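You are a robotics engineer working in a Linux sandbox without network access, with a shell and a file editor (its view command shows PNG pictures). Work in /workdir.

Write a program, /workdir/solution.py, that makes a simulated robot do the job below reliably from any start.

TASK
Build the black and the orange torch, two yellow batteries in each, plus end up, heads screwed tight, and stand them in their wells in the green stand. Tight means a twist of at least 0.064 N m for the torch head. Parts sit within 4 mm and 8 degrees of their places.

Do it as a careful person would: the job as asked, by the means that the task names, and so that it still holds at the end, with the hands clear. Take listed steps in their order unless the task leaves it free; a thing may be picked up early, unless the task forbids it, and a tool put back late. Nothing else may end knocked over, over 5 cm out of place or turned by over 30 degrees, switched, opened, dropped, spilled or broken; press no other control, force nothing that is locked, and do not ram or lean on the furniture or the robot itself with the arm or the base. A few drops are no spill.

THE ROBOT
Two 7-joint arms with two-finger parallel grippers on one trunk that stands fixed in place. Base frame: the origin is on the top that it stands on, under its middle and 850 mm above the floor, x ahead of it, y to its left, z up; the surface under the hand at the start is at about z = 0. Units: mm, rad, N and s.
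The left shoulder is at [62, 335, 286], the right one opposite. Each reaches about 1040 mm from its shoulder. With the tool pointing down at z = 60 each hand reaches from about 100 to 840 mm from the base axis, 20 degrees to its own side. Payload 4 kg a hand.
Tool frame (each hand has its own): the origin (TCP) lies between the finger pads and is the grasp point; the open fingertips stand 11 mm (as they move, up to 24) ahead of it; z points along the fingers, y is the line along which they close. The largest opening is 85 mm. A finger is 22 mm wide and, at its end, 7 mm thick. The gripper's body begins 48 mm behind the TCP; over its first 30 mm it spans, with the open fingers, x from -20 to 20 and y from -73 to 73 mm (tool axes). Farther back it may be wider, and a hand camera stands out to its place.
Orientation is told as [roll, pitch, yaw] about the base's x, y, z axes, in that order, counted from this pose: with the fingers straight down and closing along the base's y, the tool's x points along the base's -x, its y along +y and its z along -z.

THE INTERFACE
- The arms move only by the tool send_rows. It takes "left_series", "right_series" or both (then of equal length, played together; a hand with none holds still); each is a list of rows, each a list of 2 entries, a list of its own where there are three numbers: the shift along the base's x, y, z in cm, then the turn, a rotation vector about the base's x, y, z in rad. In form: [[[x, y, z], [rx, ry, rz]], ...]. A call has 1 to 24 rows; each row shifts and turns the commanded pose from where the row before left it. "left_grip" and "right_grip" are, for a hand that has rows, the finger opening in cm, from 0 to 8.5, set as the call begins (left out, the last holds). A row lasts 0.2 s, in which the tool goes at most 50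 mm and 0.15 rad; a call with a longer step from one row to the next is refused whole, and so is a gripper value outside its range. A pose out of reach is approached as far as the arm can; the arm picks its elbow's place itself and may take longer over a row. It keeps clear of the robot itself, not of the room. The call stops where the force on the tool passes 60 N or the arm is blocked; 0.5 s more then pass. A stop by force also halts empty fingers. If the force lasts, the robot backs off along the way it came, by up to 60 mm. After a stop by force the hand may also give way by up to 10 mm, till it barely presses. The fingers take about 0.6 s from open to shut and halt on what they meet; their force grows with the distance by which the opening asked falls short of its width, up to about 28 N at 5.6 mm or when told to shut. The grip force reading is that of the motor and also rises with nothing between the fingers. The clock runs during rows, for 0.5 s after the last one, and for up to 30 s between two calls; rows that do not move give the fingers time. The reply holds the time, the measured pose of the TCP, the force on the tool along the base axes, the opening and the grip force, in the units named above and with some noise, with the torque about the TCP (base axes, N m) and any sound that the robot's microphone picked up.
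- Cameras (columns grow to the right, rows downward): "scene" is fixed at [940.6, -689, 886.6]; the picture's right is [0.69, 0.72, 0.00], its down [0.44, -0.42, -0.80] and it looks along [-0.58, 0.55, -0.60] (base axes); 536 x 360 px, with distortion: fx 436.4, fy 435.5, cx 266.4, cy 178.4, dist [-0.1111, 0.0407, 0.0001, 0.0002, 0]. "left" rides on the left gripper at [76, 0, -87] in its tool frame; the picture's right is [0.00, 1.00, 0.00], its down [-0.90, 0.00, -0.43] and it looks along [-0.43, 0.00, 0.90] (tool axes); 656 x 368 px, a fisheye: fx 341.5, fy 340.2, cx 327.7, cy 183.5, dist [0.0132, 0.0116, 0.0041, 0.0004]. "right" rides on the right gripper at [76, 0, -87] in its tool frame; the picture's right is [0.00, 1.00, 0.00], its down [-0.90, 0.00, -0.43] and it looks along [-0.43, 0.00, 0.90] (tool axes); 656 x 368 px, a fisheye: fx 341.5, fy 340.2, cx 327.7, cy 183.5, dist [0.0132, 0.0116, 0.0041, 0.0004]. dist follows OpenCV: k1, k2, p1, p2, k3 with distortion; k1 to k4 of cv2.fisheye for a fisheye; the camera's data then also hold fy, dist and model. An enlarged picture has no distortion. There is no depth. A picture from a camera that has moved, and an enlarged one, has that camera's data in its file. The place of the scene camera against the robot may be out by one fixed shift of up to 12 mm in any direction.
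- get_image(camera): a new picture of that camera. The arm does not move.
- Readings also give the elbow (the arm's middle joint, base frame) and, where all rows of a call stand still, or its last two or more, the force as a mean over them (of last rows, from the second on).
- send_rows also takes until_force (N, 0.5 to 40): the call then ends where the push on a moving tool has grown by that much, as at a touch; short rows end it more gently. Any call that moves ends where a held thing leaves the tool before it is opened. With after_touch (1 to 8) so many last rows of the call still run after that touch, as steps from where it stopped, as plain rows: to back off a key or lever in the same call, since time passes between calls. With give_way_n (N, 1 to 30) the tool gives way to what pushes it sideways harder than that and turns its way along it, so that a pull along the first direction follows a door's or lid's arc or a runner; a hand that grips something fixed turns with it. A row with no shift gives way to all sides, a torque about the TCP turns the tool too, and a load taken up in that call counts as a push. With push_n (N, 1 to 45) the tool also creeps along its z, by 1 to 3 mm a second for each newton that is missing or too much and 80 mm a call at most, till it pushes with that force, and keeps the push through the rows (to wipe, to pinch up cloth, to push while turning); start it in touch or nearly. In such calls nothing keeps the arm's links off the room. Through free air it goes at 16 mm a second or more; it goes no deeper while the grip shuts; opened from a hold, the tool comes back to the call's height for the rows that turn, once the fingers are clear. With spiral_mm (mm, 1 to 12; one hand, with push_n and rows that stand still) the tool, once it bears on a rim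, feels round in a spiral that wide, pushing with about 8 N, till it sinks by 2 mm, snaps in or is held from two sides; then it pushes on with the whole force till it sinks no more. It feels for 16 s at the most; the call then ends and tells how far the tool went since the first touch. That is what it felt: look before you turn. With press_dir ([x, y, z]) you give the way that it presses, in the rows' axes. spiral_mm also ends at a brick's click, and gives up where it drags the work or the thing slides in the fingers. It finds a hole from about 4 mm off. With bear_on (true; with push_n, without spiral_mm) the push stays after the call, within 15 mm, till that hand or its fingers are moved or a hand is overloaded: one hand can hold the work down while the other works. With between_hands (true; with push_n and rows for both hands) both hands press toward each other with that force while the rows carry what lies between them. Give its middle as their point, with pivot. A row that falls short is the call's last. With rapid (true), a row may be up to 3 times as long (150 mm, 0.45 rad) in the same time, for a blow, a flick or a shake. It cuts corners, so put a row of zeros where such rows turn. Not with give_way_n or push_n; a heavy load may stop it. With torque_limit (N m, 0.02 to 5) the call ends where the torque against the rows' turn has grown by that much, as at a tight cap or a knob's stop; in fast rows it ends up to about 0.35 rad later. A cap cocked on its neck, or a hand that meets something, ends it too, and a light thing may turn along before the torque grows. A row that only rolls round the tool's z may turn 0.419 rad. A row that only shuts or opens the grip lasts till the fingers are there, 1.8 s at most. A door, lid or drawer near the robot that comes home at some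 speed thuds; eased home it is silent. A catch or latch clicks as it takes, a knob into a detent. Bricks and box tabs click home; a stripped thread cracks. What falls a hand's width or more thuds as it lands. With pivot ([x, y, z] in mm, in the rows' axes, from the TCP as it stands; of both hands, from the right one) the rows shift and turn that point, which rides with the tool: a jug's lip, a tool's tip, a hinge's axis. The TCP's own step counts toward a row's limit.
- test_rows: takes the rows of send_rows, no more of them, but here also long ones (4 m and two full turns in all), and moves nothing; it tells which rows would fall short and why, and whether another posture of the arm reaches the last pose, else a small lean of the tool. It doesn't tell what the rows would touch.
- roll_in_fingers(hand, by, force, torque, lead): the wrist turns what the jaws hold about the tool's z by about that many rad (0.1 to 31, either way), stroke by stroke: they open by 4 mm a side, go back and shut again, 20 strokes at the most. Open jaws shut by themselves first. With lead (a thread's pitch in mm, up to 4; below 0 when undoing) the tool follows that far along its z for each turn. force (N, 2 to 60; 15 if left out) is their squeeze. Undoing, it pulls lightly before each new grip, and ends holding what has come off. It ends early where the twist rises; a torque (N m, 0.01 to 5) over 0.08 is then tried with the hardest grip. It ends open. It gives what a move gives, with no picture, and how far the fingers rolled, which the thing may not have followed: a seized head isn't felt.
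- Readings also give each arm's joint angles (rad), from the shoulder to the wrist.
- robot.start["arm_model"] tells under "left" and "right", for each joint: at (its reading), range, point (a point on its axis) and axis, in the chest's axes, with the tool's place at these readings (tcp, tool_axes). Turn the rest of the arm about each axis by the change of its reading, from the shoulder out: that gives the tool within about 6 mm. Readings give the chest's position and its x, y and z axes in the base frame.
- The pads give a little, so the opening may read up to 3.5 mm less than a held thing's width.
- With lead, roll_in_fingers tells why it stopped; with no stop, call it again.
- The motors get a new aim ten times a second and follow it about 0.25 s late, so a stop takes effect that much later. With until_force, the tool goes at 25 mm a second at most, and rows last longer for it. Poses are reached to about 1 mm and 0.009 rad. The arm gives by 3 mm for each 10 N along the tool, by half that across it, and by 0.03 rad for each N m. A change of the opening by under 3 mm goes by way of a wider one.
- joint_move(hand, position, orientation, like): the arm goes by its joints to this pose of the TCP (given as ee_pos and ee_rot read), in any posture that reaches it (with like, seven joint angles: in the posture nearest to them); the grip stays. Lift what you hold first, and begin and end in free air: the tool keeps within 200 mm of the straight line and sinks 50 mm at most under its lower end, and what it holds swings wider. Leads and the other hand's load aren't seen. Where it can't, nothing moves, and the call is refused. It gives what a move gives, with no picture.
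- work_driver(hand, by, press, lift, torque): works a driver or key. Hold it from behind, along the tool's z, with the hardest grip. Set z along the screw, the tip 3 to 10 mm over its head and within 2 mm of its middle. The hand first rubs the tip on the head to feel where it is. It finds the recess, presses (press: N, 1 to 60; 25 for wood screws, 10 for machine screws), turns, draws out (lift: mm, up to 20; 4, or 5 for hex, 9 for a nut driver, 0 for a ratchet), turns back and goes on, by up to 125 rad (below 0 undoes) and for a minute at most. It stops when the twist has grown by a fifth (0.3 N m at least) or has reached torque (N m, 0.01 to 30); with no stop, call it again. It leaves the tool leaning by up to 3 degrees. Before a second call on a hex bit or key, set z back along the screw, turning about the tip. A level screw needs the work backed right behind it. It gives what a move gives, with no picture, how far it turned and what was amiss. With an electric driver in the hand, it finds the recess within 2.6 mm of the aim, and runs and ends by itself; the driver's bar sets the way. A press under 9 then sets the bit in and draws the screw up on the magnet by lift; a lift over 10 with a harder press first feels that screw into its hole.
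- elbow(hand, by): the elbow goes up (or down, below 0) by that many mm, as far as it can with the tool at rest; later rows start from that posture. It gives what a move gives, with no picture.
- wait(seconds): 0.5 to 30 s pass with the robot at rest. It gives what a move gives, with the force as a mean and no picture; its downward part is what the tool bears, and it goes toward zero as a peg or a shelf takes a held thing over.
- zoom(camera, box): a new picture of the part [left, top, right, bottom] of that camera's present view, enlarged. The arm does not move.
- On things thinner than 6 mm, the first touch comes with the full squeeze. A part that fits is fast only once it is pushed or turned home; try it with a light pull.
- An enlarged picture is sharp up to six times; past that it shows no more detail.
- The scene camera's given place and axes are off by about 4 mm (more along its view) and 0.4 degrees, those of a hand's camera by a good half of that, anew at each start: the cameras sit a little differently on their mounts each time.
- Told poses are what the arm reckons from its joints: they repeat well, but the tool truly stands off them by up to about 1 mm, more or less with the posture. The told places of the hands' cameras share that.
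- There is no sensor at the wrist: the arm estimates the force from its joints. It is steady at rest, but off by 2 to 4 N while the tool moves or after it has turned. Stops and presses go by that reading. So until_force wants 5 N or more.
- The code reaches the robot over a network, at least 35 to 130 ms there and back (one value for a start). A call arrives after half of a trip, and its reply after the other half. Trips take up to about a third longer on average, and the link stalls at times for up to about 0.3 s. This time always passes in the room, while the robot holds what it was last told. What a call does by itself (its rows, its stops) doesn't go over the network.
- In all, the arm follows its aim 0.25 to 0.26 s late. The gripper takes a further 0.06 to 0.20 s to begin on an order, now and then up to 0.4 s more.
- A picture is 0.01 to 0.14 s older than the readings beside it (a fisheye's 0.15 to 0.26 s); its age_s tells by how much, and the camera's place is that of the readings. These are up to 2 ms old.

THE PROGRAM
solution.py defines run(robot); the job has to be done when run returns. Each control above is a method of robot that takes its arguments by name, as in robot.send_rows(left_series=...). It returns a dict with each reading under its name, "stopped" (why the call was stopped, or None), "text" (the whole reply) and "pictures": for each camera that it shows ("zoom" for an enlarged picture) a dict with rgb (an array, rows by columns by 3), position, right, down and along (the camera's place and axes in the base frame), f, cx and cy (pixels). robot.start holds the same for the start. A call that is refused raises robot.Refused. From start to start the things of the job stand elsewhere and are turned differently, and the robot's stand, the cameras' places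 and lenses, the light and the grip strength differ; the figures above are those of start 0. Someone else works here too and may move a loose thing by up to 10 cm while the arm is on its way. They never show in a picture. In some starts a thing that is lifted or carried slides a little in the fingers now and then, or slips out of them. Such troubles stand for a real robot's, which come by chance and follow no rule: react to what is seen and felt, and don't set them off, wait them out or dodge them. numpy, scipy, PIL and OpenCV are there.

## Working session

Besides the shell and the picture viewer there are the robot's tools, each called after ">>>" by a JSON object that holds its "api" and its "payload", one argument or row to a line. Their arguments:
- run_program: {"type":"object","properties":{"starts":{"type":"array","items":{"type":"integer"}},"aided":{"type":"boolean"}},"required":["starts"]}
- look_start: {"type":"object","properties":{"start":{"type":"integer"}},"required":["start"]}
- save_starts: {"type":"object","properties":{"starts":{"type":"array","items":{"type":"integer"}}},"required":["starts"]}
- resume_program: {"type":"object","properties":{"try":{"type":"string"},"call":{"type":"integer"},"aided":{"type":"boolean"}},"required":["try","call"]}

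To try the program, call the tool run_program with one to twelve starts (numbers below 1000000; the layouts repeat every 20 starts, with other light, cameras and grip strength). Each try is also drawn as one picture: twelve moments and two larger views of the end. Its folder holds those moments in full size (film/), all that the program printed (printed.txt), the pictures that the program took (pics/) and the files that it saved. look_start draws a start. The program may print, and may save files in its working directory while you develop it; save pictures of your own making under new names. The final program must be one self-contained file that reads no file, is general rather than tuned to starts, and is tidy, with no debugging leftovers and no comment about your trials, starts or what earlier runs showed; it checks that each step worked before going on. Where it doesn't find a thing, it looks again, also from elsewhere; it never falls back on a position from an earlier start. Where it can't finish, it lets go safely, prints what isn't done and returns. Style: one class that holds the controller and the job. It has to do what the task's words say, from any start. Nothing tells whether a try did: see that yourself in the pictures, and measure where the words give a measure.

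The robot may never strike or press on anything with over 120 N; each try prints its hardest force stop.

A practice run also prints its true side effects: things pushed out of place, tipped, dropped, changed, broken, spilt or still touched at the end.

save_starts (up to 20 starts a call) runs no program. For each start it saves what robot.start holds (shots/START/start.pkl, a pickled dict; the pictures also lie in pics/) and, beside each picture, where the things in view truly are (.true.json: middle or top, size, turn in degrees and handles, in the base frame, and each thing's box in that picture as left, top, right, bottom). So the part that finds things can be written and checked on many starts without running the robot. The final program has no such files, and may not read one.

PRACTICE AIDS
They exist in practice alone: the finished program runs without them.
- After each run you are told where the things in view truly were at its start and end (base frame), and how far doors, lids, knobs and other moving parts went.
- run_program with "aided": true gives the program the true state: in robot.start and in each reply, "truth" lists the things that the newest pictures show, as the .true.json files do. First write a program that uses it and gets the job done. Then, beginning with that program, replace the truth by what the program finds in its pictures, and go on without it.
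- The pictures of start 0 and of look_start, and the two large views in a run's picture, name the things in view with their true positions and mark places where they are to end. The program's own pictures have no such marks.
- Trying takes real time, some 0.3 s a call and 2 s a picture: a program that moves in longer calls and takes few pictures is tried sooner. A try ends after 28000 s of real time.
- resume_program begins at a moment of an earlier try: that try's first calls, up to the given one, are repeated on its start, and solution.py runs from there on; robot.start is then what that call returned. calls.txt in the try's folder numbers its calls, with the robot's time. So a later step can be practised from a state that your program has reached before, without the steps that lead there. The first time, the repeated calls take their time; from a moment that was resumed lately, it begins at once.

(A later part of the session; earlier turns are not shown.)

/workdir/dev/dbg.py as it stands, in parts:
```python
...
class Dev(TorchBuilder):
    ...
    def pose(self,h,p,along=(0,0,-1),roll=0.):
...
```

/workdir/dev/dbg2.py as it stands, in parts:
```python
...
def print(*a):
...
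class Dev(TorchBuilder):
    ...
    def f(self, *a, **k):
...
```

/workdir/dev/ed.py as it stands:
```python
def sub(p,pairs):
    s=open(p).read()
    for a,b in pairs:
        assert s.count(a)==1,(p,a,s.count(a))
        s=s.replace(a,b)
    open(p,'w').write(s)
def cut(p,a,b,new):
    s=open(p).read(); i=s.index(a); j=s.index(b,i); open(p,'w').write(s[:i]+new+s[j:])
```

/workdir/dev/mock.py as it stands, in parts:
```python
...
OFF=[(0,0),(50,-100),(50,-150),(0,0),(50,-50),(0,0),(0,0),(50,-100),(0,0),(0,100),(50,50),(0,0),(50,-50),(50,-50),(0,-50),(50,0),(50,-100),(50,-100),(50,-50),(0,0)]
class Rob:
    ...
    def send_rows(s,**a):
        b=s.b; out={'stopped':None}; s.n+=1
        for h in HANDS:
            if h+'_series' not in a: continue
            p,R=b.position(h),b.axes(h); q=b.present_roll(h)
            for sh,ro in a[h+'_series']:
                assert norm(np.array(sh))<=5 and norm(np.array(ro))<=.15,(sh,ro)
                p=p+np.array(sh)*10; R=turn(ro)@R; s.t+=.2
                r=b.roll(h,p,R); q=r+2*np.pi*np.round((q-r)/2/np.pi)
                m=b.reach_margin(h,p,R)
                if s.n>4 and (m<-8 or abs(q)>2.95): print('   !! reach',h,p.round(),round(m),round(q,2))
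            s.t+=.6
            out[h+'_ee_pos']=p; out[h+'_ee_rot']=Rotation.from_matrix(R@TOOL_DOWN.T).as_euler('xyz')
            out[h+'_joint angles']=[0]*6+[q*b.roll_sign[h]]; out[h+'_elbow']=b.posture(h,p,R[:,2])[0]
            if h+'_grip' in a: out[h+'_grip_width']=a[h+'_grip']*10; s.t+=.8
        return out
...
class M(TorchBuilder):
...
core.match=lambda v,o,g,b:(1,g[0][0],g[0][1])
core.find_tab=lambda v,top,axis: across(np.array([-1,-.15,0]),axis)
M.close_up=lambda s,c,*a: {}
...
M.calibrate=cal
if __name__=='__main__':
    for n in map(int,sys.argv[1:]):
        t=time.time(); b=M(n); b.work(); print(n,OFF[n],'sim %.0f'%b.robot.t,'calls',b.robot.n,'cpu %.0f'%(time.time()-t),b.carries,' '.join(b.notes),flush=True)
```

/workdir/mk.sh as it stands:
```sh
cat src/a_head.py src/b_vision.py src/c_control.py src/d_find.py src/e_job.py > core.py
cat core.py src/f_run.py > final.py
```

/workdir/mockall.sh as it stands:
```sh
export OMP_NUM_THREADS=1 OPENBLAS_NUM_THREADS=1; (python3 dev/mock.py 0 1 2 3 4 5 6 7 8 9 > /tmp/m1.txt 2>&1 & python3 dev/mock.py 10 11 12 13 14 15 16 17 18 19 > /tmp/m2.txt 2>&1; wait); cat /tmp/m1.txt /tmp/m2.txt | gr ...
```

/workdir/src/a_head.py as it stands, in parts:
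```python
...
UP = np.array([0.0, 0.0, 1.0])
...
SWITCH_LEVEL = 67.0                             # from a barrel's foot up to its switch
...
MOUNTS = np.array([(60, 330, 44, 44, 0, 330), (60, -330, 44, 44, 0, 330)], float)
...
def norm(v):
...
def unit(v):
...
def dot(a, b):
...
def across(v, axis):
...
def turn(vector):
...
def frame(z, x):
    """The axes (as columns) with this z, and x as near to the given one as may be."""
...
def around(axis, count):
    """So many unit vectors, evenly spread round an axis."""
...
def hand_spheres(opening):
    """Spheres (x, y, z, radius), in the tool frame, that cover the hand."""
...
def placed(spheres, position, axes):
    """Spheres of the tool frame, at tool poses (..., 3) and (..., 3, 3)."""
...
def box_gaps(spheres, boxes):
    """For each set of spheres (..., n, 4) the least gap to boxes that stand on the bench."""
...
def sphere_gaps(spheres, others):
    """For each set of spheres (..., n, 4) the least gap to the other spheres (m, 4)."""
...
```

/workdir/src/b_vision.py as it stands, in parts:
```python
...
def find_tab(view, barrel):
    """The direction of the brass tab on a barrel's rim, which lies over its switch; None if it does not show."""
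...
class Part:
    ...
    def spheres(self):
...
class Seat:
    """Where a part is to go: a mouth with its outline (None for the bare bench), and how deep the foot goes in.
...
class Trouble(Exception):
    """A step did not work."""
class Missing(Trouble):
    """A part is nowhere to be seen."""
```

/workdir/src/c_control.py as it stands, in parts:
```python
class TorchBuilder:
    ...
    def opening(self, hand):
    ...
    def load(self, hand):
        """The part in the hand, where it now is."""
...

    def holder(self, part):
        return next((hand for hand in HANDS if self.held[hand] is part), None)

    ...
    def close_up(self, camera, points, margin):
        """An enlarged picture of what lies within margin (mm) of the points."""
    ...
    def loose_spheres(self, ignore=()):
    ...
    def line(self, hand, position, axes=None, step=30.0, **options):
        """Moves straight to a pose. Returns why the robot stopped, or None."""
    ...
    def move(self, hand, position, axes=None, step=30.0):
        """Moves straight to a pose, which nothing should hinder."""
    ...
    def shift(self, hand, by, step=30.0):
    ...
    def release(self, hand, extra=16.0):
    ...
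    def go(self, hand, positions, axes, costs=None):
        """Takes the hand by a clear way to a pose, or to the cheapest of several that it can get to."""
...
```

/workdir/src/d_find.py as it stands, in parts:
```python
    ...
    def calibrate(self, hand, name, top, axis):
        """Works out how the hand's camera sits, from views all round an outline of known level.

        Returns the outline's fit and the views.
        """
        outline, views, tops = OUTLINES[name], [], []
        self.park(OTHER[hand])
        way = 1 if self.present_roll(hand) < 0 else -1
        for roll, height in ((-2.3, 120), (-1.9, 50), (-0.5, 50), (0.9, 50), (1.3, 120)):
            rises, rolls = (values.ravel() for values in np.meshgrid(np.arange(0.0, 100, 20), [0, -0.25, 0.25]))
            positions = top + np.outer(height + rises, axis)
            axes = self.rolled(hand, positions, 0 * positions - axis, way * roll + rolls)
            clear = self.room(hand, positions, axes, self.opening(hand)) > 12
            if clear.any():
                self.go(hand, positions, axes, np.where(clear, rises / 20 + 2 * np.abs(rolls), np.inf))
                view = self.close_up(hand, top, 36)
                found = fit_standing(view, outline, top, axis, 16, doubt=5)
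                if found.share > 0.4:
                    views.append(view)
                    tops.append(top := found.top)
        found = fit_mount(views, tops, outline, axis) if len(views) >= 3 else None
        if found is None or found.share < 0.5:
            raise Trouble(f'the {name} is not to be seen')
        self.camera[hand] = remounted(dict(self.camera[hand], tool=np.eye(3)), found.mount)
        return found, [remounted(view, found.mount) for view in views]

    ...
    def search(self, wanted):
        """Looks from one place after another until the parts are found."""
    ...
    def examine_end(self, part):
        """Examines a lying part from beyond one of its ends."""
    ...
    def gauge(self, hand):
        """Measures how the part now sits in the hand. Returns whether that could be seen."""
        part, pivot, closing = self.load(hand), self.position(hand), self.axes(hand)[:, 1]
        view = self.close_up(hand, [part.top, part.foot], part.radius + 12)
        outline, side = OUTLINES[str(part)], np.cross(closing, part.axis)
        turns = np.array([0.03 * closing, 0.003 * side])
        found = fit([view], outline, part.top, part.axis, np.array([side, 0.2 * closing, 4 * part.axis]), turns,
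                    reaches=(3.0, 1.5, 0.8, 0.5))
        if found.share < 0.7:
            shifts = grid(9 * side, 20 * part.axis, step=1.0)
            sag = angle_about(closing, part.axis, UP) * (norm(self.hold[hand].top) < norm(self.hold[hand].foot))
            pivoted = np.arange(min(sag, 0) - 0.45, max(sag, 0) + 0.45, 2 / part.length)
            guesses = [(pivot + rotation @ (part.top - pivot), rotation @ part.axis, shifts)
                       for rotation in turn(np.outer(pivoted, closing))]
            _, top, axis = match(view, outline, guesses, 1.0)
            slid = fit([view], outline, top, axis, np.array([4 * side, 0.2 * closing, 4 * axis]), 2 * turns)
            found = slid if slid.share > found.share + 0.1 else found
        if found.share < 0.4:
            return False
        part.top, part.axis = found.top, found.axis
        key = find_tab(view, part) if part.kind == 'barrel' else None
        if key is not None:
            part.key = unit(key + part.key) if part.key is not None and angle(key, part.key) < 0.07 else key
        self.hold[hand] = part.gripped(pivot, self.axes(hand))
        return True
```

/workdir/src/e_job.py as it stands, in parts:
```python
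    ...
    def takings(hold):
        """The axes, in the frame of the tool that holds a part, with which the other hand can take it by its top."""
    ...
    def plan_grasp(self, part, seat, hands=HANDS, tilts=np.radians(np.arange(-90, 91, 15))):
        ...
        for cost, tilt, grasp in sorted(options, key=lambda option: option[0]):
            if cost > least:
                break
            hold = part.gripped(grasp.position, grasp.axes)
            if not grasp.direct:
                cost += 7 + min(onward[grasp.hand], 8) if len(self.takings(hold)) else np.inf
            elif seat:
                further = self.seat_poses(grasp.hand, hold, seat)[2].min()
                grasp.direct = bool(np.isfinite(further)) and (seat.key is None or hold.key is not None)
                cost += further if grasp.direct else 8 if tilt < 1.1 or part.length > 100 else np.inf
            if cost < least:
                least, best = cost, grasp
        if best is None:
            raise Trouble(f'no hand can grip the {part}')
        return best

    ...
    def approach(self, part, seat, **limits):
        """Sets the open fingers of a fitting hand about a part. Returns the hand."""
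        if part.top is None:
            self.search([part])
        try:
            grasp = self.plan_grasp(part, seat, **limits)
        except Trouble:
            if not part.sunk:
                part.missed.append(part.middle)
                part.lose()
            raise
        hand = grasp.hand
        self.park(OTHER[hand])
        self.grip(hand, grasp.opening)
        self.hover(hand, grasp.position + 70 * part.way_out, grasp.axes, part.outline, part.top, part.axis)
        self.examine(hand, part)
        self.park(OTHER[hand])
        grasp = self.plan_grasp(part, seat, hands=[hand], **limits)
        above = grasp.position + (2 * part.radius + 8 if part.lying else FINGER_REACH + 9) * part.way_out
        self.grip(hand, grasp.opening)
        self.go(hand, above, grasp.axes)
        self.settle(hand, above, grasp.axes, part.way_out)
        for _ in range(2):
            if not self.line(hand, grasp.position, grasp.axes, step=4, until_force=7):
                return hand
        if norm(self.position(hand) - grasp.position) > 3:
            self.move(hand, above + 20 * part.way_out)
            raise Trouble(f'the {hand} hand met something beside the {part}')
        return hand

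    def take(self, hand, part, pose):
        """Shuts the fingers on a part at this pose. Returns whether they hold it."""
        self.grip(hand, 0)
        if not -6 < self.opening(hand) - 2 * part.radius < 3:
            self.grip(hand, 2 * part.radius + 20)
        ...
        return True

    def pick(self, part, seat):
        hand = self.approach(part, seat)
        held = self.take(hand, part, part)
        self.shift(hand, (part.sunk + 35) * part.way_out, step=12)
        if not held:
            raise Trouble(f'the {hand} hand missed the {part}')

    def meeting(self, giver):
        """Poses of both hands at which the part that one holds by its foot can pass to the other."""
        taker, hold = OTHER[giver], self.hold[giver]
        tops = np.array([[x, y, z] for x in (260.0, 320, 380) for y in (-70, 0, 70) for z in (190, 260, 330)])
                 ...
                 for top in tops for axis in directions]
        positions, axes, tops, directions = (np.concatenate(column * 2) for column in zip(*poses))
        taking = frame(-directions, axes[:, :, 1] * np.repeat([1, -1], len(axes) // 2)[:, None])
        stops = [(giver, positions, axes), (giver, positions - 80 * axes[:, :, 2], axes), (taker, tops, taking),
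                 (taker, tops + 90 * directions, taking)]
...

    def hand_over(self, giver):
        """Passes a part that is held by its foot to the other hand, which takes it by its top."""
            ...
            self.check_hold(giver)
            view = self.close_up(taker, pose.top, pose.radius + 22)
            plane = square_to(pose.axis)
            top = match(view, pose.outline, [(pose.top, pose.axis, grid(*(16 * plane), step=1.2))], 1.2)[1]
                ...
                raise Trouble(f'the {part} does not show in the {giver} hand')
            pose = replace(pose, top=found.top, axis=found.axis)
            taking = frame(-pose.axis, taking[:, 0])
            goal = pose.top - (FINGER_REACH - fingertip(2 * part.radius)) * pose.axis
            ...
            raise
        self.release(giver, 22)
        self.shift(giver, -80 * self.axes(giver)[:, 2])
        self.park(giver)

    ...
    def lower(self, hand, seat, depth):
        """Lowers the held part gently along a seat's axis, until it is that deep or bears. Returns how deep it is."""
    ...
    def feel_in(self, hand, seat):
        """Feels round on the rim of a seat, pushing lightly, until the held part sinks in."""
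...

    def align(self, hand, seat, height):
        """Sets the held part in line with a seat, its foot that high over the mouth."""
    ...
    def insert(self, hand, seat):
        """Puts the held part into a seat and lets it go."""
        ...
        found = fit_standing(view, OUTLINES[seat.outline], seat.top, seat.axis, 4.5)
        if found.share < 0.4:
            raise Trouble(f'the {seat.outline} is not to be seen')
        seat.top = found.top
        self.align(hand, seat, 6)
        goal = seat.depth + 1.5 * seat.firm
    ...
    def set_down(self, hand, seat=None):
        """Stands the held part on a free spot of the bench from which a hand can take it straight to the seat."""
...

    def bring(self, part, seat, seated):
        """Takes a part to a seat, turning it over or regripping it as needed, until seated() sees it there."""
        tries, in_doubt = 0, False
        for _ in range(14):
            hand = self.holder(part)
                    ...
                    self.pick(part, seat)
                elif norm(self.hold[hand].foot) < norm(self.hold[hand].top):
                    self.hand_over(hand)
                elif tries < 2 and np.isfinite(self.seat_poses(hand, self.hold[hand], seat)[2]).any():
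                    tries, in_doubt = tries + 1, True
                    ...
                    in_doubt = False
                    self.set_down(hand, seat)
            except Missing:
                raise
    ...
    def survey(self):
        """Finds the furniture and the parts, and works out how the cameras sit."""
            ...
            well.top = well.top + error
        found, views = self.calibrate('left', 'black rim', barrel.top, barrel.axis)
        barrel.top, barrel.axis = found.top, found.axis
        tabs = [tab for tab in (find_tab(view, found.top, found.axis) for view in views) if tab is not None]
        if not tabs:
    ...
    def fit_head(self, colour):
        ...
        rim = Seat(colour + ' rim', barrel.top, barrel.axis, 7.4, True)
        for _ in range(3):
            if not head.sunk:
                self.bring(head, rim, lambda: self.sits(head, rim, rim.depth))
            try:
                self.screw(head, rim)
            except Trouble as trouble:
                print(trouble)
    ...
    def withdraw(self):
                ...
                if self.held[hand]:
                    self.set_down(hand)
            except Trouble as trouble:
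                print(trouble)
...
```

```bash
cd /workdir && python3 - <<'E'
import sys; sys.path.insert(0,'dev')
from ed import *
p='src/e_job.py'
sub(p,[(" and (seat.key is None or hold.key is not None)\n","\n"),
("""            self.search([part])
        try:
""","""            self.search([part])
        if part.lying:
            self.examine_end(part)
        try:
"""),
("if not -6 < self.opening(hand) - 2 * part.radius < 3:","if not part.least_width - 6 < self.opening(hand) < 2 * part.radius + 3:"),
("""        held = self.take(hand, part, part)
        self.shift(hand, (part.sunk + 35) * part.way_out, step=12)
        if not held:
            raise Trouble(f'the {hand} hand missed the {part}')
""","""        held = self.take(hand, part, part)
        self.taken_at[hand] = self.position(hand), self.axes(hand)
        self.shift(hand, (part.sunk + 35) * part.way_out, step=12)
        if not held:
            raise Trouble(f'the {hand} hand missed the {part}')
        if part.lying:
            self.gauge(hand)
"""),
("""        positions, axes, tops, directions = (np.concatenate(column * 2) for column in zip(*poses))
        taking = frame(-directions, axes[:, :, 1] * np.repeat([1, -1], len(axes) // 2)[:, None])
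""","""        takings = self.takings(hold)
        if not len(takings):
            raise Trouble(f'the {taker} hand has no room on the {hold}')
        positions, axes, tops, directions = (np.concatenate(column * len(takings)) for column in zip(*poses))
        taking = axes @ np.repeat(takings, len(axes) // len(takings), axis=0)
"""),
("that one holds by its foot can pass to the other","that one holds can pass to the other"),
("""            view = self.close_up(taker, pose.top, pose.radius + 22)
""","""            fingers = placed(hand_spheres(self.opening(giver)), self.position(giver), self.axes(giver))
            view = dict(self.close_up(taker, pose.top, pose.radius + 22), cover=fingers)
"""),
("""            pose = replace(pose, top=found.top, axis=found.axis)
""","""            pose.top, pose.axis = found.top, found.axis
            pose.key = find_tab(view, pose) if part.kind == 'barrel' else None
"""),
("""        self.release(giver, 22)
""","""        self.taken_at.pop(taker, None)
        self.release(giver, 22)
"""),
("""    def align(self""","""    def turn_in(self, hand, seat, goal):
        \"\"\"Turns a barrel whose switch bears on the tube a little to either side, to find the slot. Returns its depth.\"\"\"
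        position, axes, pivot = self.position(hand) + 2.5 * seat.axis, self.axes(hand), self.load(hand).top
        for by in (0.05, -0.05, 0.1, -0.1):
            rotation = turn(by * seat.axis)
            self.move(hand, pivot + rotation @ (position - pivot), rotation @ axes)
            if self.lower(hand, seat, goal) > SWITCH_LEVEL + 5:
                break
        return self.depth(hand, seat)

    def align(self"""),
("""        if found.share < 0.4:
            raise Trouble(f'the {seat.outline} is not to be seen')
        seat.top = found.top
""","""        if found.share > 0.4:
            seat.top = found.top
        elif dot(unit(view['eye'] - seat.top), seat.axis) > 0.6 and found.count > 60:
            raise Trouble(f'the {seat.outline} is not where it was')
"""),
("""        for _ in range(2):
            if depth < seat.depth - (1 if seat.firm else 4):
                self.feel_in(hand, seat)
""","""        for _ in range(3):
            if seat.key is not None and abs(depth - SWITCH_LEVEL) < 5:
                depth = self.turn_in(hand, seat, goal)
            elif depth < seat.depth - (1 if seat.firm else 4):
                self.feel_in(hand, seat)
"""),
("""    def bring(self""","""    def put_down(self, hand, seat=None):
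        \"\"\"Stands the held part on the bench or, if the hand can't, lays it back as it was picked up.\"\"\"
        part = self.held[hand]
        try:
            if self.by_top(hand):
                return self.set_down(hand, seat)
        except Trouble as trouble:
            if not self.held[hand] or hand not in self.taken_at:
                raise
            print(trouble)
        position, axes = self.taken_at[hand]
        self.go(hand, position + (part.sunk + 35) * part.way_out, axes)
        self.line(hand, position, axes, step=3, until_force=7)
        self.release(hand, 10)
        self.shift(hand, 45 * part.way_out, step=20)

    def bring(self"""),
("""        tries, in_doubt = 0, False
        for _ in range(14):""","""        tries, in_doubt = 0, False
        for _ in range(20):"""),
("""                elif norm(self.hold[hand].foot) < norm(self.hold[hand].top):
                    self.hand_over(hand)
                elif tries < 2 and np.isfinite""","""                elif tries < 2 and not self.by_top(hand):
                    tries += 1
                    self.hand_over(hand)
                    tries = 0
                elif tries < 2 and np.isfinite"""),
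("""                    self.set_down(hand, seat)
            except Missing""","""                    self.put_down(hand, seat)
            except Missing"""),
("""                    self.set_down(hand)
""","""                    self.put_down(hand)
"""),
("find_tab(view, found.top, found.axis) for view in views","find_tab(view, barrel) for view in views"),
])
sub('src/c_control.py',[("""    def holder(self, part):""","""    def by_top(self, hand):
        return norm(self.hold[hand].top) < norm(self.hold[hand].foot)

    def holder(self, part):""")])
sub('src/d_find.py',[("(norm(self.hold[hand].top) < norm(self.hold[hand].foot))","self.by_top(hand)")])
E
sed -i 's/core.find_tab=lambda v,top,axis: across(np.array(\[-1,-.15,0\]),axis)/core.find_tab=lambda v,b: across(np.array([-1,-.15,0]),b.axis)/' dev/mock.py; sh mk.sh; sh mockall.sh
```

```text
      3 the black head does not screw tight
      1 Stopped: the black head could not be screwed on. Not done: screw on the black head; stand the black torch in its well; put the orange barrel in the tube; load the orange barrel; screw on the orange head; stand th
      1 0 (0, 0) sim 179 calls 107 cpu 1 4 ybat:l-0 ybat:l15 bhea:l-165 bhea:r-0
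      3 the black head does not screw tight
      1 Stopped: the black head could not be screwed on. Not done: screw on the black head; stand the black torch in its well; put the orange barrel in the tube; load the orange barrel; screw on the orange head; stand th
      1 1 (50, -100) sim 177 calls 106 cpu 1 4 ybat:l15 ybat:l-0 bhea:l-165 bhea:r-0
      3 the black head does not screw tight
      1 Stopped: the black head could not be screwed on. Not done: screw on the black head; stand the black torch in its well; put the orange barrel in the tube; load the orange barrel; screw on the orange head; stand th
      1 2 (50, -150) sim 180 calls 106 cpu 1 4 ybat:l-0 ybat:l-0 bhea:l-165 bhea:r-0
      3 the black head does not screw tight
      1 Stopped: the black head could not be screwed on. Not done: screw on the black head; stand the black torch in its well; put the orange barrel in the tube; load the orange barrel; screw on the orange head; stand th
      1 3 (0, 0) sim 180 calls 107 cpu 1 4 ybat:l15 ybat:l15 bhea:l-165 bhea:r-0
      3 the black head does not screw tight
      1 Stopped: the black head could not be screwed on. Not done: screw on the black head; stand the black torch in its well; put the orange barrel in the tube; load the orange barrel; screw on the orange head; stand th
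      1 4 (50, -50) sim 177 calls 106 cpu 1 4 ybat:l15 ybat:l-0 bhea:l-165 bhea:r0
      3 the black head does not screw tight
      1 Stopped: the black head could not be screwed on. Not done: screw on the black head; stand the black torch in its well; put the orange barrel in the tube; load the orange barrel; screw on the orange head; stand th
      1 5 (0, 0) sim 179 calls 107 cpu 1 4 ybat:l15 ybat:l-0 bhea:l-165 bhea:r0
      3 the black head does not screw tight
      1 Stopped: the black head could not be screwed on. Not done: screw on the black head; stand the black torch in its well; put the orange barrel in the tube; load the orange barrel; screw on the orange head; stand th
      1 6 (0, 0) sim 180 calls 107 cpu 1 4 ybat:l-0 ybat:l-0 bhea:l-165 bhea:r0
      3 the black head does not screw tight
      1 Stopped: the black head could not be screwed on. Not done: screw on the black head; stand the black torch in its well; put the orange barrel in the tube; load the orange barrel; screw on the orange head; stand th
      1 7 (50, -100) sim 172 calls 104 cpu 1 4 ybat:l15 ybat:l-0 bhea:l-165 bhea:r0
      3 the black head does not screw tight
      1 Stopped: the black head could not be screwed on. Not done: screw on the black head; stand the black torch in its well; put the orange barrel in the tube; load the orange barrel; screw on the orange head; stand th
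      1 8 (0, 0) sim 175 calls 106 cpu 2 4 ybat:r-15 ybat:r-15 bhea:r-165 bhea:l0
      3 the black head does not screw tight
      1 Stopped: the black head could not be screwed on. Not done: screw on the black head; stand the black torch in its well; put the orange barrel in the tube; load the orange barrel; screw on the orange head; stand th
      1 9 (0, 100) sim 180 calls 107 cpu 1 4 ybat:l15 ybat:l15 bhea:r-165 bhea:l0
      3 the black head does not screw tight
      1 Stopped: the black head could not be screwed on. Not done: screw on the black head; stand the black torch in its well; put the orange barrel in the tube; load the orange barrel; screw on the orange head; stand th
      1 10 (50, 50) sim 183 calls 109 cpu 2 4 ybat:l15 ybat:r15 bhea:r-165 bhea:l-0
      3 the black head does not screw tight
      1 Stopped: the black head could not be screwed on. Not done: screw on the black head; stand the black torch in its well; put the orange barrel in the tube; load the orange barrel; screw on the orange head; stand th
      1 11 (0, 0) sim 178 calls 107 cpu 1 4 ybat:l15 ybat:l15 bhea:l-165 bhea:r0
      3 the black head does not screw tight
      1 Stopped: the black head could not be screwed on. Not done: screw on the black head; stand the black torch in its well; put the orange barrel in the tube; load the orange barrel; screw on the orange head; stand th
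      1 12 (50, -50) sim 179 calls 106 cpu 1 4 ybat:l-0 ybat:l15 bhea:l-165 bhea:r0
      3 the black head does not screw tight
      1 Stopped: the black head could not be screwed on. Not done: screw on the black head; stand the black torch in its well; put the orange barrel in the tube; load the orange barrel; screw on the orange head; stand th
      1 13 (50, -50) sim 180 calls 108 cpu 1 4 ybat:l15 ybat:l-0 bhea:l-165 bhea:r-0
      3 the black head does not screw tight
      1 Stopped: the black head could not be screwed on. Not done: screw on the black head; stand the black torch in its well; put the orange barrel in the tube; load the orange barrel; screw on the orange head; stand th
      1 14 (0, -50) sim 179 calls 107 cpu 1 4 ybat:l15 ybat:l-0 bhea:l-165 bhea:r-0
      3 the black head does not screw tight
      1 Stopped: the black head could not be screwed on. Not done: screw on the black head; stand the black torch in its well; put the orange barrel in the tube; load the orange barrel; screw on the orange head; stand th
      1 15 (50, 0) sim 174 calls 105 cpu 1 4 ybat:l-0 ybat:l-0 bhea:r-165 bhea:l0
      3 the black head does not screw tight
      1 Stopped: the black head could not be screwed on. Not done: screw on the black head; stand the black torch in its well; put the orange barrel in the tube; load the orange barrel; screw on the orange head; stand th
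      1 16 (50, -100) sim 178 calls 105 cpu 1 4 ybat:l-0 ybat:l-0 bhea:l-165 bhea:r0
      3 the black head does not screw tight
      1 Stopped: the black head could not be screwed on. Not done: screw on the black head; stand the black torch in its well; put the orange barrel in the tube; load the orange barrel; screw on the orange head; stand th
      1 17 (50, -100) sim 174 calls 104 cpu 1 4 ybat:l15 ybat:l15 bhea:l-165 bhea:r0
      3 the black head does not screw tight
      1 Stopped: the black head could not be screwed on. Not done: screw on the black head; stand the black torch in its well; put the orange barrel in the tube; load the orange barrel; screw on the orange head; stand th
      1 18 (50, -50) sim 178 calls 106 cpu 1 4 ybat:l-0 ybat:l-0 bhea:l-165 bhea:r0
      3 the black head does not screw tight
      1 Stopped: the black head could not be screwed on. Not done: screw on the black head; stand the black torch in its well; put the orange barrel in the tube; load the orange barrel; screw on the orange head; stand th
      1 19 (0, 0) sim 181 calls 108 cpu 1 4 ybat:l-0 ybat:l-0 bhea:l-165 bhea:r-0
```

```bash
cd /workdir && python3 - <<'E'
import sys; sys.path.insert(0,'dev')
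from ed import *
sub('dev/mock.py',[("out[h+'_grip_width']=a[h+'_grip']*10;","out[h+'_grip_width']=a[h+'_grip']*10 or 42.6;")])
E
cat > dev/mock2.py <<'E'
"""fallen parts: how often does the planner get them to their seat?"""
from mock import *
import collections,io,contextlib
def scene(n,rng,kind):
    b=M(n); 
    with contextlib.redirect_stdout(io.StringIO()): b.survey()
    bar=b.part('black','barrel'); rim=lambda d,f: Seat('black rim',bar.top,bar.axis,d,f)
    if kind=='battery': p=b.parts[rng.integers(4)]; seat=rim(24,False)
    if kind=='head': p=b.part('orange','head'); seat=rim(7.4,True)
    if kind=='barrel': p=b.part('orange','barrel'); seat=b.tube; b.parts.remove(bar); b.parts.remove(b.part('black','head'))
    if kind=='torch':
        p=b.part('black','head'); p.kind='torch'; p.top=bar.top; seat=b.wells['black']; b.parts.remove(bar)
    a,c=p.top*[1,1,0],seat.top*[1,1,0]
    while True:
        mid=a+(c-a)*rng.random()**1.5+[*rng.normal(0,45,2),min(p.radius,19) if kind=='torch' else p.radius]; az=rng.random()*7
        p.axis=np.array([np.cos(az),np.sin(az),0]); p.top=mid+p.axis*p.length/2; sp=p.spheres()/[1,1,1,1.1]
        if box_gaps(sp,np.vstack([b.boxes[b.boxes[:,5]>5],MOUNTS]))>0 and sphere_gaps(sp,np.concatenate(b.loose_spheres([p])))>0: break
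    return b,p,seat
M.examine=lambda s,h,p: setattr(p,'key',around(UP,12)[s.rng.integers(12)]) if p.kind=='barrel' and p.key is None and not p.lying else None
def g(s,h):
    o=s.hold[h]
    if o.kind=='barrel' and o.key is None and dot(unit(s.camera[h]['eye']-o.top),o.axis)>.25: o.key=around(o.axis,12)[s.rng.integers(12)]
    return True
M.gauge=g
core.find_tab=lambda v,b: across(np.array([-1,-.15,0]),b.axis) if b.colour=='black' else around(b.axis,12)[np.random.randint(12)]
old=M.search
def search(s,w):
    if len(w)==1: raise Missing('lost')
    old(s,w)
M.search=search
if __name__=='__main__':
  for kind in sys.argv[1].split(','):
    C=collections.Counter()
    for k in range(int(sys.argv[2]),int(sys.argv[3])):
        rng=np.random.default_rng(k); b,p,seat=scene(k%20,rng,kind); b.rng=rng; mid=p.middle; ax=p.axis; f=io.StringIO(); t=time.process_time()
        try:
            with contextlib.redirect_stdout(f): b.bring(p,seat,lambda:True)
            ok='ok'
        except Trouble as e: ok='FAIL'
        key=ok+' '+' '.join(x.split(':')[-1][1:].replace('-0','0') if ':' in x else x for x in b.notes if 'fake' not in x); C[key]+=1
        if ok!='ok' or f.getvalue(): print(kind,k,ok,(mid-[*OFF[k%20],0]).round(),ax.round(1),OFF[k%20],key[:40],list(dict.fromkeys(f.getvalue().split('\n')))[:3],'cpu %.0f'%(time.process_time()-t))
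    print(kind,C.most_common())
E
sh mockall.sh | cut -c1-150; export OMP_NUM_THREADS=1 OPENBLAS_NUM_THREADS=1; (python3 dev/mock2.py battery,head 0 60 > /tmp/a.txt 2>&1 & python3 dev/mock2.py barrel,torch 0 60 > /tmp/b.txt 2>&1; wait); cut -c1-420 /tmp/a.txt /tmp/b.txt
```

```text
      1 0 (0, 0) sim 425 calls 196 cpu 3 10 ybat:l-0 ybat:l15 bhea:l-165 bhea:r-0 btor:r15 obar:r15 ybat:r15 ybat:l-0 ohea:l-0 otor:l-15
      1 1 (50, -100) sim 420 calls 193 cpu 3 10 ybat:l15 ybat:l-0 bhea:l-165 bhea:r-0 btor:r-0 obar:r-0 ybat:r15 ybat:l-0 ohea:l-0 otor:r-0
      1 2 (50, -150) sim 421 calls 194 cpu 4 10 ybat:l-0 ybat:l-0 bhea:l-165 bhea:r-0 btor:r0 obar:r-0 ybat:r15 ybat:l-15 ohea:l-0 otor:r-0
      1 3 (0, 0) sim 405 calls 186 cpu 3 10 ybat:l15 ybat:l15 bhea:l-165 bhea:r-0 btor:r15 obar:r-15 ybat:r15 ybat:r30 ohea:r15 otor:r15
      1 4 (50, -50) sim 406 calls 187 cpu 3 10 ybat:l15 ybat:l-0 bhea:l-165 bhea:r0 btor:r15 obar:r15 ybat:r15 ybat:r15 ohea:r15 otor:r-15
      1 5 (0, 0) sim 414 calls 190 cpu 3 10 ybat:l15 ybat:l-0 bhea:l-165 bhea:r0 btor:r15 obar:l-0 ybat:l-0 ybat:l15 ohea:l15 otor:l-15
      1 6 (0, 0) sim 410 calls 189 cpu 3 10 ybat:l-0 ybat:l-0 bhea:l-165 bhea:r0 btor:r15 obar:r-15 ybat:r15 ybat:r30 ohea:r15 otor:r15
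      1 7 (50, -100) sim 398 calls 185 cpu 2 10 ybat:l15 ybat:l-0 bhea:l-165 bhea:r0 btor:r-0 obar:r45 ybat:r15 ybat:r15 ohea:r15 otor:r-0
      1 8 (0, 0) sim 419 calls 194 cpu 3 10 ybat:r-15 ybat:r-15 bhea:r-165 bhea:l0 btor:l-0 obar:l-0 ybat:r30 ybat:r15 ohea:l-0 otor:l-15
      1 9 (0, 100) sim 418 calls 192 cpu 3 10 ybat:l15 ybat:l15 bhea:r-165 bhea:l0 btor:l-0 obar:l-0 ybat:l30 ybat:l-0 ohea:l15 otor:l-0
      1 10 (50, 50) sim 422 calls 194 cpu 3 10 ybat:l15 ybat:r15 bhea:r-165 bhea:l-0 btor:l0 obar:l-0 ybat:l15 ybat:l-0 ohea:l-0 otor:l15
      1 11 (0, 0) sim 418 calls 193 cpu 3 10 ybat:l15 ybat:l15 bhea:l-165 bhea:r0 btor:r15 obar:r15 ybat:l-0 ybat:l-0 ohea:l-0 otor:l-15
      1 12 (50, -50) sim 428 calls 195 cpu 3 10 ybat:l-0 ybat:l15 bhea:l-165 bhea:r0 btor:r15 obar:r15 ybat:r15 ybat:l-0 ohea:l-0 otor:l30
      1 13 (50, -50) sim 423 calls 195 cpu 3 10 ybat:l15 ybat:l-0 bhea:l-165 bhea:r-0 btor:r15 obar:r-15 ybat:l-0 ybat:l-0 ohea:l-0 otor:l30
      1 14 (0, -50) sim 410 calls 189 cpu 3 10 ybat:l15 ybat:l-0 bhea:l-165 bhea:r-0 btor:r0 obar:r-15 ybat:l-0 ybat:l-0 ohea:l-0 otor:l-15
      1 15 (50, 0) sim 400 calls 186 cpu 3 10 ybat:l-0 ybat:l-0 bhea:r-165 bhea:l0 btor:l0 obar:l-0 ybat:l-0 ybat:l15 ohea:l-0 otor:l-15
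      1 16 (50, -100) sim 418 calls 192 cpu 3 10 ybat:l-0 ybat:l-0 bhea:l-165 bhea:r0 btor:r-0 obar:r-0 ybat:r15 ybat:l-0 ohea:l-0 otor:r-0
      1 17 (50, -100) sim 410 calls 188 cpu 3 10 ybat:l15 ybat:l15 bhea:l-165 bhea:r0 btor:r0 obar:r-0 ybat:r15 ybat:r15 ohea:l-0 otor:r-0
      1 18 (50, -50) sim 415 calls 192 cpu 3 10 ybat:l-0 ybat:l-0 bhea:l-165 bhea:r0 btor:r15 obar:r-15 ybat:r15 ybat:l-0 ohea:l-0 otor:l30
      1 19 (0, 0) sim 410 calls 188 cpu 3 10 ybat:l-0 ybat:l-0 bhea:l-165 bhea:r-0 btor:r15 obar:r30 ybat:r15 ybat:r30 ohea:r15 otor:r15
battery 4 FAIL [325.  78.  13.] [-0.4 -0.9  0. ] (50, -50) FAIL  ['no hand can grip the yellow battery', ''] cpu 0
battery 14 FAIL [334.  79.  13.] [-1.  -0.1  0. ] (0, -50) FAIL  ['no hand can grip the yellow battery', ''] cpu 0
battery 16 FAIL [333.  82.  13.] [-0.4 -0.9  0. ] (50, -100) FAIL  ['no hand can grip the yellow battery', ''] cpu 0
battery 25 FAIL [ 220. -179.   13.] [1. 0. 0.] (0, 0) FAIL  ['no hand can grip the yellow battery', ''] cpu 0
battery 28 FAIL [232. 209.  13.] [-0.8 -0.6  0. ] (0, 0) FAIL  ['no hand can grip the yellow battery', ''] cpu 0
battery 30 FAIL [278.   9.  13.] [ 0.7 -0.7  0. ] (50, 50) FAIL  ['no hand can grip the yellow battery', ''] cpu 0
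battery 40 FAIL [279. -76.  13.] [-0.5  0.9  0. ] (0, 0) FAIL  ['no hand can grip the yellow battery', ''] cpu 0
battery 48 FAIL [247. 209.  13.] [-0.1 -1.   0. ] (0, 0) FAIL  ['no hand can grip the yellow battery', ''] cpu 0
battery 53 FAIL [294.  78.  13.] [0.7 0.7 0. ] (50, -50) FAIL  ['no hand can grip the yellow battery', ''] cpu 0
battery 57 FAIL [281.  11.  13.] [-0.7  0.7  0. ] (50, -100) FAIL  ['no hand can grip the yellow battery', ''] cpu 0
battery [('ok 90', 10), ('FAIL ', 10), ('ok -75', 9), ('ok -60', 7), ('ok 60', 6), ('ok -45', 3), ('ok 135 0', 3), ('ok 75', 3), ('ok 105 0', 3), ('ok -90 0', 2), ('ok 90 0', 2), ('ok -90', 1), ('ok -105 0', 1)]
head 5 FAIL [241. 174.  21.] [-0.4  0.9  0. ] (0, 0) FAIL  ['no hand can grip the orange head', ''] cpu 0
head 15 FAIL [241.  91.  21.] [-0.7  0.7  0. ] (50, 0) FAIL  ['no hand can grip the orange head', ''] cpu 0
head 21 FAIL [ 341. -164.   21.] [-0.7  0.7  0. ] (50, -100) FAIL  ['no hand can grip the orange head', ''] cpu 0
head 33 FAIL [243.  20.  21.] [-0.2  1.   0. ] (50, -50) FAIL  ['no hand can grip the orange head', ''] cpu 0
head 43 FAIL [333.  85.  21.] [ 0.9 -0.4  0. ] (0, 0) FAIL  ['no hand can grip the orange head', ''] cpu 0
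head 44 FAIL [ 220. -113.   21.] [0.9 0.5 0. ] (50, -50) FAIL  ['no hand can grip the orange head', ''] cpu 0
head 48 FAIL [259. -42.  21.] [ 0.1 -1.   0. ] (0, 0) FAIL  ['no hand can grip the orange head', ''] cpu 0
head 57 FAIL [ 260. -119.   21.] [-1.  -0.2  0. ] (50, -100) FAIL  ['no hand can grip the orange head', ''] cpu 0
head [('ok -75', 16), ('ok 60', 9), ('ok 90', 9), ('FAIL ', 8), ('ok 75', 4), ('ok 105 0', 4), ('ok -90 0', 2), ('ok 135 0', 2), ('ok -45', 2), ('ok 45', 1), ('ok 120 0', 1), ('ok 90 0', 1), ('ok -60', 1)]
barrel 1 ok [193.  29.  16.] [-1.   0.3  0. ] (50, -100) ok 90 (down) 0 ['it does not show how the orange barrel sits in the hand', ''] cpu 1
barrel 3 ok [ 185. -101.   16.] [-0.6 -0.8  0. ] (0, 0) ok 90 (down) 0 ['it does not show how the orange barrel sits in the hand', ''] cpu 1
barrel 7 FAIL [224.  55.  16.] [-0.  1.  0.] (50, -100) FAIL -75 -75 -75 -75 -75 -75 -75 -75 -75 ['no clear way for the right arm', ''] cpu 7
barrel 8 ok [163. -72.  16.] [-1.   0.2  0. ] (0, 0) ok 90 (down) 0 ['it does not show how the orange barrel sits in the hand', ''] cpu 1
barrel 9 ok [171. 179.  16.] [1.  0.1 0. ] (0, 100) ok 75 (down) 0 ['it does not show how the orange barrel sits in the hand', ''] cpu 1
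barrel 11 FAIL [197.  57.  16.] [ 0.8 -0.6  0. ] (0, 0) FAIL -90 -90 -90 -90 -90 -90 -90 -90 -90 ['no clear way for the left arm', ''] cpu 3
barrel 18 FAIL [168. 152.  16.] [0.8 0.5 0. ] (50, -50) FAIL 90 90 90 90 90 ['it does not show how the orange barrel sits in the hand', 'no clear way for the right arm', ''] cpu 2
barrel 19 FAIL [211.  22.  16.] [0.9 0.4 0. ] (0, 0) FAIL 90 90 90 90 90 ['it does not show how the orange barrel sits in the hand', 'no clear way for the left arm', ''] cpu 3
barrel 23 FAIL [404. 251.  16.] [0.1 1.  0. ] (0, 0) FAIL  ['no hand can grip the orange barrel', ''] cpu 0
barrel 24 FAIL [201.  95.  16.] [ 0.5 -0.9  0. ] (50, -50) FAIL -75 -75 -75 -75 -75 -75 -75 -75 -75 ['no clear way for the left arm', ''] cpu 6
barrel 28 ok [119. -66.  16.] [0.9 0.4 0. ] (0, 0) ok 60 (down) 0 ['it does not show how the orange barrel sits in the hand', ''] cpu 1
barrel 29 FAIL [-32.  23.  16.] [-0.9  0.5  0. ] (0, 100) FAIL  ['no hand can grip the orange barrel', ''] cpu 0
barrel 31 ok [199.  53.  16.] [ 0.9 -0.4  0. ] (0, 0) ok 60 (down) -15 (down) 0 ['it does not show how the orange barrel sits in the hand', ''] cpu 1
barrel 35 FAIL [197.  67.  16.] [1.  0.2 0. ] (50, 0) FAIL 90 90 90 90 90 ['it does not show how the orange barrel sits in the hand', 'no clear way for the left arm', ''] cpu 3
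barrel 36 FAIL [117. 186.  16.] [-0.9  0.3  0. ] (50, -100) FAIL 90 90 90 90 90 ['it does not show how the orange barrel sits in the hand', 'no clear way for the right arm', ''] cpu 5
barrel 37 FAIL [248. 117.  16.] [ 0.2 -1.   0. ] (50, -100) FAIL 90 90 90 90 90 ['it does not show how the orange barrel sits in the hand', 'no clear way for the right arm', ''] cpu 2
barrel 38 ok [245. 140.  16.] [-0. -1.  0.] (50, -50) ok -75 -75 -75 -75 -75 -75 -75 -75 -75 ['no clear way for the left arm', ''] cpu 4
barrel 40 FAIL [268. -59.  16.] [-0.5  0.8  0. ] (0, 0) FAIL 90 90 90 90 90 ['it does not show how the orange barrel sits in the hand', 'no clear way for the left arm', ''] cpu 2
barrel 44 ok [129. -47.  16.] [0.9 0.5 0. ] (50, -50) ok 60 (down) 0 ['it does not show how the orange barrel sits in the hand', ''] cpu 1
barrel 45 ok [167.  83.  16.] [ 0.8 -0.6  0. ] (0, 0) ok 60 (down) -15 ['it does not show how the orange barrel sits in the hand', ''] cpu 1
barrel 47 FAIL [138.  18.  16.] [ 0.7 -0.7  0. ] (50, -100) FAIL -75 -75 -75 -75 -75 -75 -75 -75 -75 ['no clear way for the left arm', ''] cpu 7
barrel 51 ok [189.  79.  16.] [ 0.7 -0.7  0. ] (0, 0) ok 60 (down) -15 (down) 0 ['it does not show how the orange barrel sits in the hand', ''] cpu 1
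barrel 52 ok [174.  95.  16.] [1. 0. 0.] (50, -50) ok -75 -75 -75 -75 -75 ['no clear way for the left arm', ''] cpu 2
barrel 54 ok [220. -96.  16.] [-0.9  0.4  0. ] (0, -50) ok 90 (down) 0 ['it does not show how the orange barrel sits in the hand', ''] cpu 1
barrel 56 ok [ 90. 188.  16.] [ 0.3 -1.   0. ] (50, -100) ok -75 -75 -75 -75 -75 ['no clear way for the left arm', ''] cpu 3
barrel [('FAIL 90 90 90 90 90', 6), ('ok -75 (down) 0', 5), ('ok 90 (down) 0', 4), ('ok 90 0', 4), ('FAIL -75 -75 -75 -75 -75 -75 -75 -75 -75 -75', 3), ('ok 135 0', 3), ('ok -60 (down) 0', 3), ('ok -75 (down) 15', 2), ('ok 120 0', 2), ('FAIL ', 2), ('ok 60 (down) 0', 2), ('ok -45 (down) 0', 2), ('ok 60 (down) -15 (down) 0', 2), ('ok 120 0 (down) 0', 2), ('ok -75 -75 -75 -75 -75', 2), ('ok 105 0 (down) 0', 1), ('ok -7
torch 2 FAIL [430. 267.  19.] [-0.5  0.9  0. ] (50, -150) FAIL 120 120 120 120 120 ['no clear way for the left arm', ''] cpu 5
torch 9 ok [456. 300.  19.] [ 0.7 -0.7  0. ] (0, 100) ok -45 (down) 0 ['no clear way for the left arm', ''] cpu 4
torch 14 FAIL [421. 267.  19.] [ 0.1 -1.   0. ] (0, -50) FAIL 60 60 60 60 60 ['no clear way for the right arm', ''] cpu 35
torch 17 FAIL [254.  80.  19.] [1.  0.1 0. ] (50, -100) FAIL  ['no hand can grip the black torch', ''] cpu 0
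torch 18 FAIL [467. 303.  19.] [-1.  -0.1  0. ] (50, -50) FAIL 120 120 120 120 120 ['no clear way for the left arm', ''] cpu 5
torch 22 FAIL [262.  78.  19.] [-1.  -0.2  0. ] (50, -150) FAIL  ['no hand can grip the black torch', ''] cpu 0
torch 24 FAIL [463. 215.  19.] [-0.7 -0.7  0. ] (50, -50) FAIL 135 135 135 135 135 ['no clear way for the left arm', ''] cpu 6
torch 28 FAIL [422. 214.  19.] [-0. -1.  0.] (0, 0) FAIL  ['no hand can grip the black torch', ''] cpu 0
torch 37 FAIL [414. 161.  19.] [ 0.2 -1.   0. ] (50, -100) FAIL  ['no hand can grip the black torch', ''] cpu 0
torch 38 FAIL [404. 298.  19.] [-0. -1.  0.] (50, -50) FAIL 135 135 135 135 135 ['no clear way for the left arm', ''] cpu 7
torch 40 ok [424. 189.  19.] [ 0.3 -1.   0. ] (0, 0) ok 75 (down) -15 ['no clear way for the right arm', ''] cpu 4
torch 42 FAIL [406. 266.  19.] [ 0. -1.  0.] (50, -150) FAIL  ['no hand can grip the black torch', ''] cpu 0
torch 48 FAIL [416. 164.  19.] [ 0.1 -1.   0. ] (0, 0) FAIL  ['no hand can grip the black torch', ''] cpu 0
torch 53 FAIL [409. 186.  19.] [0.1 1.  0. ] (50, -50) FAIL  ['no hand can grip the black torch', ''] cpu 0
torch 55 FAIL [429. 275.  19.] [-0.5 -0.9  0. ] (50, 0) FAIL 135 135 135 135 135 ['no clear way for the left arm', ''] cpu 5
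torch 57 FAIL [418. 230.  19.] [-0. -1.  0.] (50, -100) FAIL  ['no hand can grip the black torch', ''] cpu 0
torch [('ok -75', 9), ('FAIL ', 8), ('ok -90 0', 5), ('ok 60', 5), ('ok 90 0', 5), ('ok 135 0', 4), ('ok 90', 3), ('ok 75', 3), ('ok 120 0', 3), ('FAIL 135 135 135 135 135', 3), ('ok -45', 3), ('FAIL 120 120 120 120 120', 2), ('ok 105 0', 2), ('ok 90 0 (down) 0', 1), ('ok -45 (down) 0', 1), ('FAIL 60 60 60 60 60', 1), ('ok -60', 1), ('ok 75 (down) -15', 1)]
```

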